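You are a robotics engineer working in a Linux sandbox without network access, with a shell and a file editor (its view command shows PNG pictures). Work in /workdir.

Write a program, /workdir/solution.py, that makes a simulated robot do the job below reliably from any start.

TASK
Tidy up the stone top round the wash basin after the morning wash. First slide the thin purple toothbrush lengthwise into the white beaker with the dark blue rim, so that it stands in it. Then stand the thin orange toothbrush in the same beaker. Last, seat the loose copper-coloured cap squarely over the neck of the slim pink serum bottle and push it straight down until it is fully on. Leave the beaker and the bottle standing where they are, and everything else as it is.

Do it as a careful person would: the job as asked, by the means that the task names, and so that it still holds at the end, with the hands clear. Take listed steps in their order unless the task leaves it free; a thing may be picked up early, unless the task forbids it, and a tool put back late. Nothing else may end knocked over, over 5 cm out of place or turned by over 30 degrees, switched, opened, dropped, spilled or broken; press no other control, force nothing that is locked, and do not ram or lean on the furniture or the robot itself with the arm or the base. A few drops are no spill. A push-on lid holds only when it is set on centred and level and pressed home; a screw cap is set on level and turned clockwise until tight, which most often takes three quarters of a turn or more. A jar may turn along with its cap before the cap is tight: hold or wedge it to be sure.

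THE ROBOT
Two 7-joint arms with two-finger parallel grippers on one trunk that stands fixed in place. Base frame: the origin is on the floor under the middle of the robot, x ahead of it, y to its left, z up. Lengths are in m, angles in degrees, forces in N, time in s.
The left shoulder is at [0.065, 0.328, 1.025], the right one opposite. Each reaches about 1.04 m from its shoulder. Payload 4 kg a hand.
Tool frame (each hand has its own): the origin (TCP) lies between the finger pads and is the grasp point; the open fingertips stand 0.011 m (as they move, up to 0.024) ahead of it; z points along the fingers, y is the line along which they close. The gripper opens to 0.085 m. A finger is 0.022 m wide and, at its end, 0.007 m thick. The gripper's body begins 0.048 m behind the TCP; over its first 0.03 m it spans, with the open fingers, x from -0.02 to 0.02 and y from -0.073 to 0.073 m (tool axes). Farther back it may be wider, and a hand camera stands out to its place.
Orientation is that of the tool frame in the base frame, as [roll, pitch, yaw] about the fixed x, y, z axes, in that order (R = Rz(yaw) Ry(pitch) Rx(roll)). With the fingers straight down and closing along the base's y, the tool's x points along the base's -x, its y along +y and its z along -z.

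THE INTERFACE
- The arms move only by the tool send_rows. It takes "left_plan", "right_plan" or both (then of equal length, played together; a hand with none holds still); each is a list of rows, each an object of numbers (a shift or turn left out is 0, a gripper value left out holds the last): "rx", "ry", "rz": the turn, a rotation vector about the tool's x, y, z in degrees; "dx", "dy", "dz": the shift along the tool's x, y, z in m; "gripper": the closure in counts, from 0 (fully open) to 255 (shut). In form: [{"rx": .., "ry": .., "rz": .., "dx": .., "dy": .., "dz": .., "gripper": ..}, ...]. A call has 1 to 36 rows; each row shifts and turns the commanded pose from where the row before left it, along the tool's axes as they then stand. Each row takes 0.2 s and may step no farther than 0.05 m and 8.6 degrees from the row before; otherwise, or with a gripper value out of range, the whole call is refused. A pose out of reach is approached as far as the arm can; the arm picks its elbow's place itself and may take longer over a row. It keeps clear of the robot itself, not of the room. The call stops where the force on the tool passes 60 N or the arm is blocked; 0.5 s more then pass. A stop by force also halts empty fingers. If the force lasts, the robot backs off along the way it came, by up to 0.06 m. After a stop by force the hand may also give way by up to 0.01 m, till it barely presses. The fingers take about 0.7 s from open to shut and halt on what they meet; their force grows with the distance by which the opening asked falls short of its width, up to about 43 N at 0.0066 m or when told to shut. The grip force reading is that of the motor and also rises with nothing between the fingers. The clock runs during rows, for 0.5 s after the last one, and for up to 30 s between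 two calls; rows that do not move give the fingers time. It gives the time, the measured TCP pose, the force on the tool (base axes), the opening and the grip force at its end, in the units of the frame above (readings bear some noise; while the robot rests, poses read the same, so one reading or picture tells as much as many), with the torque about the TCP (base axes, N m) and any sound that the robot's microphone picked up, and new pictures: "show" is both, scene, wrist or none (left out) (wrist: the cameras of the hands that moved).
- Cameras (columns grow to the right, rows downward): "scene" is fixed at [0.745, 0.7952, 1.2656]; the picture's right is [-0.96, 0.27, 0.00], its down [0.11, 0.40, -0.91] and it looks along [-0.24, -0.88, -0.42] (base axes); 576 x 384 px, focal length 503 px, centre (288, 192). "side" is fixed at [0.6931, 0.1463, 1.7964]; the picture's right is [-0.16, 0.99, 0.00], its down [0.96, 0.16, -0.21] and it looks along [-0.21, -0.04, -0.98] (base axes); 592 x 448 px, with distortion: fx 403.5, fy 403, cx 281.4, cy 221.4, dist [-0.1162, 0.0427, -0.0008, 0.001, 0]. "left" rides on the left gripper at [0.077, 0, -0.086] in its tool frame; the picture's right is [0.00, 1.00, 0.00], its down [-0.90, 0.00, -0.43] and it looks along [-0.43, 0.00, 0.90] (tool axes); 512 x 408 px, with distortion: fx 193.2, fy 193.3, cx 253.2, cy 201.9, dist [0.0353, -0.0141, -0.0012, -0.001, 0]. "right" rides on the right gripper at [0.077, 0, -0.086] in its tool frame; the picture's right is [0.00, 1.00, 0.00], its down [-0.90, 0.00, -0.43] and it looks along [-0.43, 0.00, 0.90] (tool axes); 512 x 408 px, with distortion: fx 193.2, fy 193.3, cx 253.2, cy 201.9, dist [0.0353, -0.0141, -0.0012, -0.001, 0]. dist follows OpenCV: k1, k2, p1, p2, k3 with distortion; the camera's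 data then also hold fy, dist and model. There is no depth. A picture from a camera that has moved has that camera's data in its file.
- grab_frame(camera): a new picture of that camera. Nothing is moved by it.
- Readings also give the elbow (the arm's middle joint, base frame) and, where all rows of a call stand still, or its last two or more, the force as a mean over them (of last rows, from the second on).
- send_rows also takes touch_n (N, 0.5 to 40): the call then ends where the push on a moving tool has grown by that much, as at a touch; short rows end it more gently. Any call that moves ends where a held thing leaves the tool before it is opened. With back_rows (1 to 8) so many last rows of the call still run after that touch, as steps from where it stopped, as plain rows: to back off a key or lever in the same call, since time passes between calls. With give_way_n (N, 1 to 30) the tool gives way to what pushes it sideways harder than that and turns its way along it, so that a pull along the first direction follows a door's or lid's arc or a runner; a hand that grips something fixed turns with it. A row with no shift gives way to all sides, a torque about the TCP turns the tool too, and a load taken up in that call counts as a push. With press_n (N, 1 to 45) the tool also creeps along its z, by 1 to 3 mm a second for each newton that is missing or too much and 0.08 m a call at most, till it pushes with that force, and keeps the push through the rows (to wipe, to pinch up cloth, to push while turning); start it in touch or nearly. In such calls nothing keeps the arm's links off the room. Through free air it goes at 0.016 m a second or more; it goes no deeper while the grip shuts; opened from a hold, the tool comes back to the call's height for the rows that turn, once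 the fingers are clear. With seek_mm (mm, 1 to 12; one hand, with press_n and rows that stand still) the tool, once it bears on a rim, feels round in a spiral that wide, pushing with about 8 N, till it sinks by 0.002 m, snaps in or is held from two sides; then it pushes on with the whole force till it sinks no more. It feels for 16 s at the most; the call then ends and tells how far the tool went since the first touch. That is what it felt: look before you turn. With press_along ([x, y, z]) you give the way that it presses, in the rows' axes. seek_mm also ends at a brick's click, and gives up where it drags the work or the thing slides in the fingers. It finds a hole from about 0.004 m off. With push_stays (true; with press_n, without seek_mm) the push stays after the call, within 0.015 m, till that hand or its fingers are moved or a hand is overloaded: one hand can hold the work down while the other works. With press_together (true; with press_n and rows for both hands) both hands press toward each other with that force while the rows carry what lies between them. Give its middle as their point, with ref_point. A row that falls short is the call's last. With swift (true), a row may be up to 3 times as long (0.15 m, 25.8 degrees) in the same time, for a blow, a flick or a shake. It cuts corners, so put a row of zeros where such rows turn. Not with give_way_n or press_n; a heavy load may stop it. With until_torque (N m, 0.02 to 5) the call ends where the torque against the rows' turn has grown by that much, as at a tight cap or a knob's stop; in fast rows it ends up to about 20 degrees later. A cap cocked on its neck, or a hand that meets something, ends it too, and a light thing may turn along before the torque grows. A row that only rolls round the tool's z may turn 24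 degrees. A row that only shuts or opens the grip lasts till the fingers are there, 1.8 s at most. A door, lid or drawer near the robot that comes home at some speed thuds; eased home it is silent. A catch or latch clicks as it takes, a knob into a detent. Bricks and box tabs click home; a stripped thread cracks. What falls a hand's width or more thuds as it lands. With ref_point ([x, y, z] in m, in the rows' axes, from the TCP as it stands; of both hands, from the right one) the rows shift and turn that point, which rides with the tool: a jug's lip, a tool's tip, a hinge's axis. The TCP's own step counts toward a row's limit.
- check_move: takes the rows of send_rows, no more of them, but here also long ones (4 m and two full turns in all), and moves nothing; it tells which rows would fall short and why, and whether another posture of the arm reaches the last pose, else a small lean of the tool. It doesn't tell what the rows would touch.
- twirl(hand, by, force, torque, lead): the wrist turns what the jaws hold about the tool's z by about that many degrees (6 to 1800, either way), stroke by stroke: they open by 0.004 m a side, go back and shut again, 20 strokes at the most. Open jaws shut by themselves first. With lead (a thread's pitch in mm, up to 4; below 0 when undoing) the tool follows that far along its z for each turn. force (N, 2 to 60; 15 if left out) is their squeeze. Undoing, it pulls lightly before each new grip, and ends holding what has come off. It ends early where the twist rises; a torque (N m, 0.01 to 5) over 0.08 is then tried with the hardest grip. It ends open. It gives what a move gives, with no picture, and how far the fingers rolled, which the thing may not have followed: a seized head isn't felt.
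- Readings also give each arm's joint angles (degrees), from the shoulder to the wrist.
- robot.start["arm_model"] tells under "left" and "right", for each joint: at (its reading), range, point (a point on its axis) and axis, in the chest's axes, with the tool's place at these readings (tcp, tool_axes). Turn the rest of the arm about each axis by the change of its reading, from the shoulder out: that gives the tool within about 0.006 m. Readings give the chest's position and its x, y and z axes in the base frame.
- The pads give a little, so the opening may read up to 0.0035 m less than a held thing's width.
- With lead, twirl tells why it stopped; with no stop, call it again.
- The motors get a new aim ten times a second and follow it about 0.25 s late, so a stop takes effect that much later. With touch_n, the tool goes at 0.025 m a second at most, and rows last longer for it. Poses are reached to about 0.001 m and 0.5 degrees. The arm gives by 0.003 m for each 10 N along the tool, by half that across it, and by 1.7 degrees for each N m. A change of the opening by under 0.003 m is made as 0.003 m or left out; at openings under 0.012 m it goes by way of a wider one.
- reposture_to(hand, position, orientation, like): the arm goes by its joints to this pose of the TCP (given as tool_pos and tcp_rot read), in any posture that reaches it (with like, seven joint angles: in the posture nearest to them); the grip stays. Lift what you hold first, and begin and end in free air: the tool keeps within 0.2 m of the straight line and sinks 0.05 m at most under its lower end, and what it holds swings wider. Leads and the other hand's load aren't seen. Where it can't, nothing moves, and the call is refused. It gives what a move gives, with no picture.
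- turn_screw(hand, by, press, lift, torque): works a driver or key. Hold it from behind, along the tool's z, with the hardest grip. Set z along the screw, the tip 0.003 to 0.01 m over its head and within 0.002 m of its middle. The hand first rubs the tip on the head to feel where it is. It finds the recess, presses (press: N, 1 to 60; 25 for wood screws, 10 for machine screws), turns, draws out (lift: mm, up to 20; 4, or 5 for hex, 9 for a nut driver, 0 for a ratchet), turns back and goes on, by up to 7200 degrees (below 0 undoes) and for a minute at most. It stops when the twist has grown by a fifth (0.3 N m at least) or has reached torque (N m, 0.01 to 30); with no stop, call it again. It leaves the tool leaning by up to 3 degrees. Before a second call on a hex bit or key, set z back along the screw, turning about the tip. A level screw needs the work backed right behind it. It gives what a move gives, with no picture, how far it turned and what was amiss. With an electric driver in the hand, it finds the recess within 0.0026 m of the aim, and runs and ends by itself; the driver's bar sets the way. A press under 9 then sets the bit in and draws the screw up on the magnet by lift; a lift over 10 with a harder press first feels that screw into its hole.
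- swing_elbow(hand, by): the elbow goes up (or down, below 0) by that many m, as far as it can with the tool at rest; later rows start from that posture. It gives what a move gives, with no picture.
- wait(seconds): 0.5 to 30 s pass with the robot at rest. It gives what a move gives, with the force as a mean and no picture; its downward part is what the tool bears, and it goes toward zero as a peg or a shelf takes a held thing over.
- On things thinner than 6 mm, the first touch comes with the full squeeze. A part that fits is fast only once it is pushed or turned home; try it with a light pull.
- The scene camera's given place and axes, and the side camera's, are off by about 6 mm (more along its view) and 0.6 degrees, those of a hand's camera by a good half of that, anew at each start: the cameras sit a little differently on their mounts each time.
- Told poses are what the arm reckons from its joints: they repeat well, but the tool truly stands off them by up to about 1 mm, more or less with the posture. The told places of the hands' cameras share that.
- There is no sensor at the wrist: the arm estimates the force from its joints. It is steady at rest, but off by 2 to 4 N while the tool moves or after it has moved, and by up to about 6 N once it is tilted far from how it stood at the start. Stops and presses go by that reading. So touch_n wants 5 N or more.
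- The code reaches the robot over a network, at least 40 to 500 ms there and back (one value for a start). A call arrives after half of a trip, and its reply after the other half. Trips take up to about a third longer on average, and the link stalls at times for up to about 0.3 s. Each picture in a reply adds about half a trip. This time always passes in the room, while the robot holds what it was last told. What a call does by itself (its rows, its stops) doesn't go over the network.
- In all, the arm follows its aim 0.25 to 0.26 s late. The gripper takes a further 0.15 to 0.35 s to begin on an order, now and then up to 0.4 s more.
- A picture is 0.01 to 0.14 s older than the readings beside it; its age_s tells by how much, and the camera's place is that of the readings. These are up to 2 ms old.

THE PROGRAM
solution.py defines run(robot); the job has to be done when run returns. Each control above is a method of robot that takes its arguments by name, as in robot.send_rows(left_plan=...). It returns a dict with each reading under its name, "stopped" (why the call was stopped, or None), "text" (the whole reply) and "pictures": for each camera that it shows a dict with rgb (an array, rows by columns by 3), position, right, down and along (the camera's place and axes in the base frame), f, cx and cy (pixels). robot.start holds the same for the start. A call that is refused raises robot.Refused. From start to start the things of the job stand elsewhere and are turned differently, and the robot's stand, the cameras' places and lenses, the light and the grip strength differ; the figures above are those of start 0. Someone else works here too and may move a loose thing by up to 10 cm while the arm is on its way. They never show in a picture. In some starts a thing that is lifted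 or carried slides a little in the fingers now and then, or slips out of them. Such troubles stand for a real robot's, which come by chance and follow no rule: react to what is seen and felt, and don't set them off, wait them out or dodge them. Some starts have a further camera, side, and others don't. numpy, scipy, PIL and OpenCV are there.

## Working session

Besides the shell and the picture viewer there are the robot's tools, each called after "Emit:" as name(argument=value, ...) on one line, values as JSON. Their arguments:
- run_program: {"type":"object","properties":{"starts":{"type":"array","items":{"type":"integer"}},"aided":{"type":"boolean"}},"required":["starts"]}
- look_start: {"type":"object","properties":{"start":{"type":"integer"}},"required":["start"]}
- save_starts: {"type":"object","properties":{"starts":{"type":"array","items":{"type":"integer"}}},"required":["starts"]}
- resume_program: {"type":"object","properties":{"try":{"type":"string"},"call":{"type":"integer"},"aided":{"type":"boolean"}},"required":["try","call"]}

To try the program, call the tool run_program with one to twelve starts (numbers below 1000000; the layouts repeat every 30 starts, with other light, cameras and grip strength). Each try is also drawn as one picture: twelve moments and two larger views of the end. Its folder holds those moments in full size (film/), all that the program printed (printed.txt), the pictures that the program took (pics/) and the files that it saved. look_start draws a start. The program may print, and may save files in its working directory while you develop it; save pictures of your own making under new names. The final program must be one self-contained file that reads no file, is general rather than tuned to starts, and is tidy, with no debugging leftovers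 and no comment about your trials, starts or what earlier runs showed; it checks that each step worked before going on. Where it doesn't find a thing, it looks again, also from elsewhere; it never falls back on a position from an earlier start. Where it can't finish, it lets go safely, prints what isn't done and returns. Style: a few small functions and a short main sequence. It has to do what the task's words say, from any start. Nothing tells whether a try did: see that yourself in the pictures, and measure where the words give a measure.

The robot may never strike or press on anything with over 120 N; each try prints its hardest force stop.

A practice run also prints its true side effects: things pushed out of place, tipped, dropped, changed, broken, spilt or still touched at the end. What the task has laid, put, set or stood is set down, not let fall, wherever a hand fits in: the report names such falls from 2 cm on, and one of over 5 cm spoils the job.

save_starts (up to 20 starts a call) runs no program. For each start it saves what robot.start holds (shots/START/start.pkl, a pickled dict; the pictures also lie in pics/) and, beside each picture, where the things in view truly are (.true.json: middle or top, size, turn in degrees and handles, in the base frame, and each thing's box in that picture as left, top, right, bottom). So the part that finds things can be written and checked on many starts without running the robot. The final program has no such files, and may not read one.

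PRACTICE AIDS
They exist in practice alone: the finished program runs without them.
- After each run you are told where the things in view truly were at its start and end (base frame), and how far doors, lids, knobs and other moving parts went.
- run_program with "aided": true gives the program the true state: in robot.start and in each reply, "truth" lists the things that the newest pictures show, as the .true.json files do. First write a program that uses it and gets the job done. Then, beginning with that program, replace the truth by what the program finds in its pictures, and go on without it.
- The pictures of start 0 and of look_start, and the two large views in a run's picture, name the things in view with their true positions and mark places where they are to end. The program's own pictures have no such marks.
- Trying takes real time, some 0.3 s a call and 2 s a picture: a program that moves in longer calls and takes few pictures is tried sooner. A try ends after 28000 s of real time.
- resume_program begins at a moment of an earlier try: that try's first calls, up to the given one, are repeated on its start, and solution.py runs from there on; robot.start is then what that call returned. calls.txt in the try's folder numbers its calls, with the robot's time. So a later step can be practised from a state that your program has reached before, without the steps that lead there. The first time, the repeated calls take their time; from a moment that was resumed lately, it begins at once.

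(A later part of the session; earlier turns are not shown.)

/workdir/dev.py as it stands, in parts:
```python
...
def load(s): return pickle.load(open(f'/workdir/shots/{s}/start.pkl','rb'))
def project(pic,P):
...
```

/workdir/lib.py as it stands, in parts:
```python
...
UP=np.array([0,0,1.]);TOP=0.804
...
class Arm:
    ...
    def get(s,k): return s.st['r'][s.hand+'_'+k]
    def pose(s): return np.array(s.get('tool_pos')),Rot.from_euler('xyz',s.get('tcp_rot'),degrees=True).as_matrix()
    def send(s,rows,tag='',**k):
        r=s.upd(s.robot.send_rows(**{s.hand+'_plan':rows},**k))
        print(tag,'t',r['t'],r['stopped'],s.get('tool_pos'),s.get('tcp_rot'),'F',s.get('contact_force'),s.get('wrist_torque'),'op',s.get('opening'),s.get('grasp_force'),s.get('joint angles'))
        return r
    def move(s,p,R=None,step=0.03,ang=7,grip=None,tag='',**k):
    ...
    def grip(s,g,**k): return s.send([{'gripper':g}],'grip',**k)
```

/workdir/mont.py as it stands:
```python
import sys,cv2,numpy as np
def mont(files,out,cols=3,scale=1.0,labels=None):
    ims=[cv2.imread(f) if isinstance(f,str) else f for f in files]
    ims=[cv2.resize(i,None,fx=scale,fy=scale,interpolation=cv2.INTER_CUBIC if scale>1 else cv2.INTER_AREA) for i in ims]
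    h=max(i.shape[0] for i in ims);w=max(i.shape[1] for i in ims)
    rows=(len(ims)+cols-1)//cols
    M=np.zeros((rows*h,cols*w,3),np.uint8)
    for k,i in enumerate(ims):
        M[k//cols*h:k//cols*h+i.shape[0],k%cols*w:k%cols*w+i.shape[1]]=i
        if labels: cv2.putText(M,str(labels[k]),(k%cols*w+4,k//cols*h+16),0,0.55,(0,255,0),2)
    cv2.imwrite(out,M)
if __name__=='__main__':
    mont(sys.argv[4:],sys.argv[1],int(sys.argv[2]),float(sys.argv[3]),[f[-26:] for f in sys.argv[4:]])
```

View /workdir/tmp/a.png

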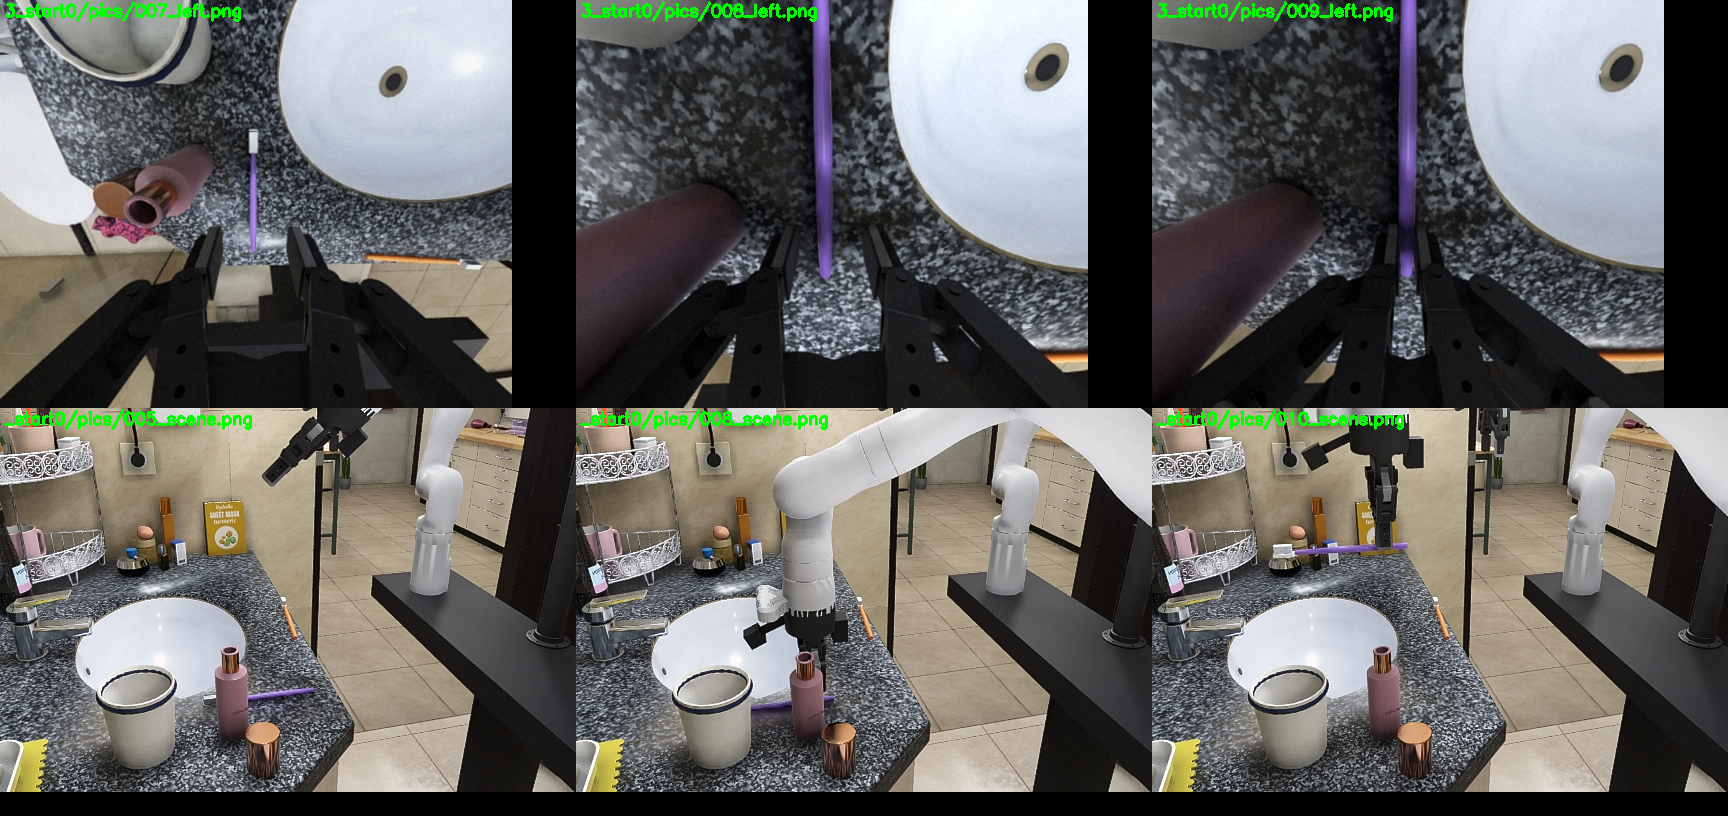

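```bash
cd /workdir
grep -B22 -A3 "heard" runs/003_start0/printed.txt | cut -c1-200 | head -40
cat > exp2.py <<'E'
def run(robot):
    st={'r':robot.start,'truth':None,'log':[]}
    L=Arm(robot,'left',st)
    p,R=L.pose()
    def tr(): print([(t['name'],t['centre'],t['tilt'],t['foot_top_z']) for t in st['truth'] if 'serum' in t['name']], [k for k in st['r'] if 'left' not in k and 'right' not in k], st['r'].get('heard'))
    down=list(map(float,-R[2]))
    for off in (0.009,0.006,0.004,0.003,0.002,0.001):
        print('OFF',off)
        h=np.array([0.6785,0.2222+off,0.99])
        L.move(h,R);L.move(h,R)
        L.move(h-UP*0.07,R,step=0.002,touch_n=6,show='wrist');tr()
        if L.pose()[0][2]<0.96:
            L.send([{}]*8,'press',press_n=38,press_along=down,show='wrist');tr()
            if 'snap' in st['r']['text']: break
            L.send([{}]*6,'unpress',press_n=6,press_along=down)
        L.move(L.pose()[0]+UP*0.045,R,step=0.01)
    L.send([{}]*6,'unpress',press_n=6,press_along=down)
    L.grip(0)
    L.move(L.pose()[0]+UP*0.08,R,step=0.01,show='wrist');tr()
E
cat lib.py exp2.py > solution.py
```

```text
t: 68.4
left_tool_pos: [0.6813, 0.2209, 0.9521]
left_tcp_rot: [-179.9, -32.5, -10.3]
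left_contact_force: [-6.9, 2.3, 29.7]
left_mean force: [-6.29, 2.44, 23.13]
left_wrist_torque: [-0.01, 0.28, 0.03]
left_opening: 0.0432
left_grasp_force: 42.9
left_joint angles: [6.6, 29.6, -4.6, 95.1, 5.3, 23.0, -3.9]
left_elbow: [0.2671, 0.3121, 1.3911]
right_tool_pos: [0.3293, -0.3306, 1.1202]
right_tcp_rot: [-179.9, 0.1, -0.1]
right_contact_force: [-0.9, 0.9, -0.5]
right_mean force: [-0.93, 0.81, -0.53]
right_wrist_torque: [-0.07, -0.09, 0.01]
right_opening: 0.0851
right_grasp_force: 0.0
right_joint angles: [1.6, -5.9, 1.8, 98.5, 0.1, 87.6, 0.1]
right_elbow: [0.0169, -0.3369, 1.4432]
left joints allow a turn about the tool's z of: [230.0, -230.0]
chest position: [-0.0008, -0.0002, 1.0248]
chest axes: [[1.0, 0.0, 0.0008], [0.0, 1.0, 0.0002], [-0.0008, -0.0002, 1.0]]
heard: snap
press t 71.2 None [0.6843, 0.2202, 0.9354] [-179.9, -33.2, -10.3] F [-10.4, 2.1, 46.0] [0.14, 0.38, 0.12] op 0.0436 42.9 [7.0, 31.2, -4.0, 96.5, 5.6, 19.4, -4.2]
t: 71.2
left_tool_pos: [0.6843, 0.2202, 0.9354]
```

Emit:
resume_program(try="003_start0", call=22, aided=true)

```text
start 0: the program ran to its end; ended at 101 s after 23 calls; force stops 0; side effects: none; picture: runs/004_start0/film.png
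truly, at the start (base frame, m): toothbrush middle [0.625, 0.152, 0.812], turned -2.0 degrees; white beaker top [0.801, 0.227, 0.808], turned -81.0 degrees; toothbrush middle [0.509, -0.111, 0.812], turned -96.0 degrees; serum bottle middle [0.678, 0.222, 0.871], turned -158.0 degrees; serum cap middle [0.651, 0.3, 0.831], turned -90.0 degrees
truly, at the end (base frame, m): toothbrush middle [0.814, 0.213, 0.887], turned -34.0 degrees; white beaker top [0.801, 0.227, 0.808], turned -81.0 degrees; toothbrush middle [0.509, -0.111, 0.812], turned -96.0 degrees; serum bottle middle [0.678, 0.223, 0.871], turned -158.0 degrees; serum cap middle [0.678, 0.223, 0.937], turned -89.0 degrees; toothbrush beaker middle [0.801, 0.227, 0.857], turned -81.0 degrees; soap bar middle [0.994, 0.279, 0.824], turned -90.0 degrees; soap dish middle [0.994, 0.279, 0.825], turned -90.0 degrees; silicone soap mat middle [1.006, 0.275, 0.806], turned -86.0 degrees; face mask sachet middle [0.572, -0.578, 0.878], turned 180.0 degrees; face mask sachet middle [0.575, -0.587, 0.879], turned 180.0 degrees; switch box cover middle [0.685, -0.554, 1.219], turned to -0.0 degrees (shut 0.0, open 120.0)
truly, parts that move: switch box cover turns from 0 (shut) to 120 (open) degrees: -0 at the start, -0 to -0 on the way, -0 at the end; basin tap lever turns from 0 (shut) to 25 (open) degrees: -0 at the start, -0 to -0 on the way, -0 at the end; vanity left door turns from 0 (shut) to 100 (open) degrees: 0 at the start, 0 to 0 on the way, 0 at the end
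-0.03] op 0.0432 42.1 [5.3, 27.4, -5.6, 91.8, 4.1, 29.6, -2.3]
     err [-0.2 -0.1 61.4] 0.53
[('serum bottle', [0.678, 0.222, 0.871], 0, [0.804, 0.939]), ('serum cap', [0.677, 0.225, 0.966], 0, [0.939, 0.994])] ['stopped', 'text', 't', 'chest position', 'chest axes', 'truth', 'pictures'] None
 t 84.9 None [0.6782, 0.2243, 1.0269] [-179.6, -30.4, -10.5] F [-2.3, 1.7, -0.9] [-0.01, -0.3, -0.23] op 0.0432 42.0 [5.9, 25.1, -5.5, 85.9, 4.1, 38.7, -2.3]
     err [-0.1 -0.8  0.5] 0.62
OFF 0.002
 t 86.1 None [0.6791, 0.2251, 0.9891] [-179.6, -30.9, -10.5] F [-2.3, 0.5, -0.9] [0.06, -0.36, -0.02] op 0.0432 42.5 [6.0, 27.1, -5.1, 90.5, 4.5, 31.6, -2.7]
     err [ 0.6  0.9 -0.9] 0.2
 t 87.0 None [0.6784, 0.2237, 0.9902] [-179.7, -31.3, -10.5] F [-1.3, 0.9, -1.2] [0.11, -0.16, -0.16] op 0.0432 42.3 [6.2, 26.8, -5.0, 91.0, 4.6, 31.1, -2.9]
     err [-0.1 -0.5  0.2] 0.32
 t 92.4 stopped in row 23 (left hand): the force on the tool changed by as much as was asked; the commanded pose now lies on the row's line, as far along as the tool got [0.6793, 0.2234, 0.9528] [-179.7, -30.8, -10.4] F [-1.5, 0.5, -0.2] [0.0, -0.17, -0.1] op 0.0429 42.0 [6.6, 29.7, -4.5, 93.6, 4.9, 26.0, -3.3]
     err [ 0.8 -0.8 32.8] 0.22
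[('serum bottle', [0.678, 0.223, 0.871], 0, [0.804, 0.939]), ('serum cap', [0.678, 0.223, 0.938], 1, [0.91, 0.966])] ['stopped', 'text', 't', 'chest position', 'chest axes', 'truth', 'pictures'] None
press t 94.8 None [0.6846, 0.2221, 0.9494] [-179.8, -33.2, -10.4] F [-5.7, 2.5, 35.3] [-0.28, 0.07, -0.01] op 0.0429 41.9 [6.6, 30.0, -4.3, 95.5, 5.1, 21.5, -3.5]
[('serum bottle', [0.68, 0.222, 0.872], 2, [0.804, 0.941]), ('serum cap', [0.683, 0.222, 0.938], 2, [0.909, 0.966])] ['stopped', 'text', 't', 'chest position', 'chest axes', 'heard', 'truth', 'pictures'] snap
unpress t 96.7 None [0.6825, 0.2224, 0.9492] [-179.9, -32.8, -10.3] F [1.7, 0.6, 6.3] [-0.38, -0.82, -0.11] op 0.0429 41.8 [6.6, 29.7, -4.3, 95.6, 5.0, 22.0, -3.5]
grip t 98.7 None [0.6825, 0.2226, 0.9491] [-180.0, -32.8, -10.3] F [-2.3, 0.8, -0.8] [0.03, -0.3, -0.03] op 0.0851 0.1 [6.5, 29.7, -4.3, 95.6, 4.9, 22.0, -3.4]
 t 101.2 None [0.6812, 0.2233, 1.022] [-179.6, -29.2, -10.5] F [-1.8, 0.2, -0.2] [0.06, -0.14, -0.01] op 0.0851 0.1 [6.2, 26.3, -5.2, 84.4, 4.0, 40.3, -2.3]
     err [-1.3  0.7 -7.1] 1.81
[('serum bottle', [0.678, 0.223, 0.871], 0, [0.804, 0.939]), ('serum cap', [0.678, 0.223, 0.937], 0, [0.909, 0.964])] ['stopped', 'text', 't', 'chest position', 'chest axes', 'truth', 'pictures'] None
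```

```bash
cd /workdir; sed -e 's/(left hand).*tool got//' -e "s/\['stopped.*\]//" runs/004_start0/printed.txt | grep -E "OFF|stopped|serum" | cut -c1-170
```

```text
OFF 0.009
 t 64.8 stopped in row 8  [0.6786, 0.2326, 0.9815] [-180.0, -31.0, -10.3] F [-1.3, 0.8, 0.1] [0.13, 0.01, 0.13] op 0.0432 42.4 [4.4, 27.4, -5.9, 91.7, 4.1, 30.1, -1.7]
[('serum bottle', [0.678, 0.222, 0.871], 0, [0.804, 0.939]), ('serum cap', [0.678, 0.232, 0.967], 0, [0.939, 0.994])]  None
OFF 0.006
 t 70.9 stopped in row 8  [0.6789, 0.2285, 0.9815] [-180.0, -31.0, -10.3] F [-1.6, 1.2, 0.5] [-0.08, -0.11, 0.08] op 0.0432 42.1 [5.1, 27.5, -5.6, 91.5, 4.3, 30.1, -2.2]
[('serum bottle', [0.678, 0.222, 0.872], 0, [0.804, 0.939]), ('serum cap', [0.678, 0.228, 0.967], 0, [0.939, 0.994])]  None
OFF 0.004
 t 77.0 stopped in row 9  [0.6793, 0.2255, 0.9815] [179.9, -31.0, -10.2] F [-1.9, 1.0, -0.2] [-0.13, -0.22, 0.14] op 0.0432 42.6 [5.4, 27.6, -5.6, 91.3, 4.2, 30.2, -2.4]
[('serum bottle', [0.678, 0.222, 0.871], 0, [0.804, 0.939]), ('serum cap', [0.678, 0.225, 0.967], 0, [0.939, 0.994])]  None
OFF 0.003
 t 83.2 stopped in row 9  [0.6783, 0.2251, 0.9814] [179.7, -31.3, -10.2] F [-2.0, 1.1, -0.1] [-0.04, -0.23, -0.03] op 0.0432 42.1 [5.3, 27.4, -5.6, 91.8, 4.1, 29.6, -2.3]
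[('serum bottle', [0.678, 0.222, 0.871], 0, [0.804, 0.939]), ('serum cap', [0.677, 0.225, 0.966], 0, [0.939, 0.994])]  None
OFF 0.002
 t 92.4 stopped in row 23  [0.6793, 0.2234, 0.9528] [-179.7, -30.8, -10.4] F [-1.5, 0.5, -0.2] [0.0, -0.17, -0.1] op 0.0429 42.0 [6.6, 29.7, -4.5, 93.6, 4.9, 26.0, -3.3]
[('serum bottle', [0.678, 0.223, 0.871], 0, [0.804, 0.939]), ('serum cap', [0.678, 0.223, 0.938], 1, [0.91, 0.966])]  None
[('serum bottle', [0.68, 0.222, 0.872], 2, [0.804, 0.941]), ('serum cap', [0.683, 0.222, 0.938], 2, [0.909, 0.966])]  snap
[('serum bottle', [0.678, 0.223, 0.871], 0, [0.804, 0.939]), ('serum cap', [0.678, 0.223, 0.937], 0, [0.909, 0.964])]  None
```

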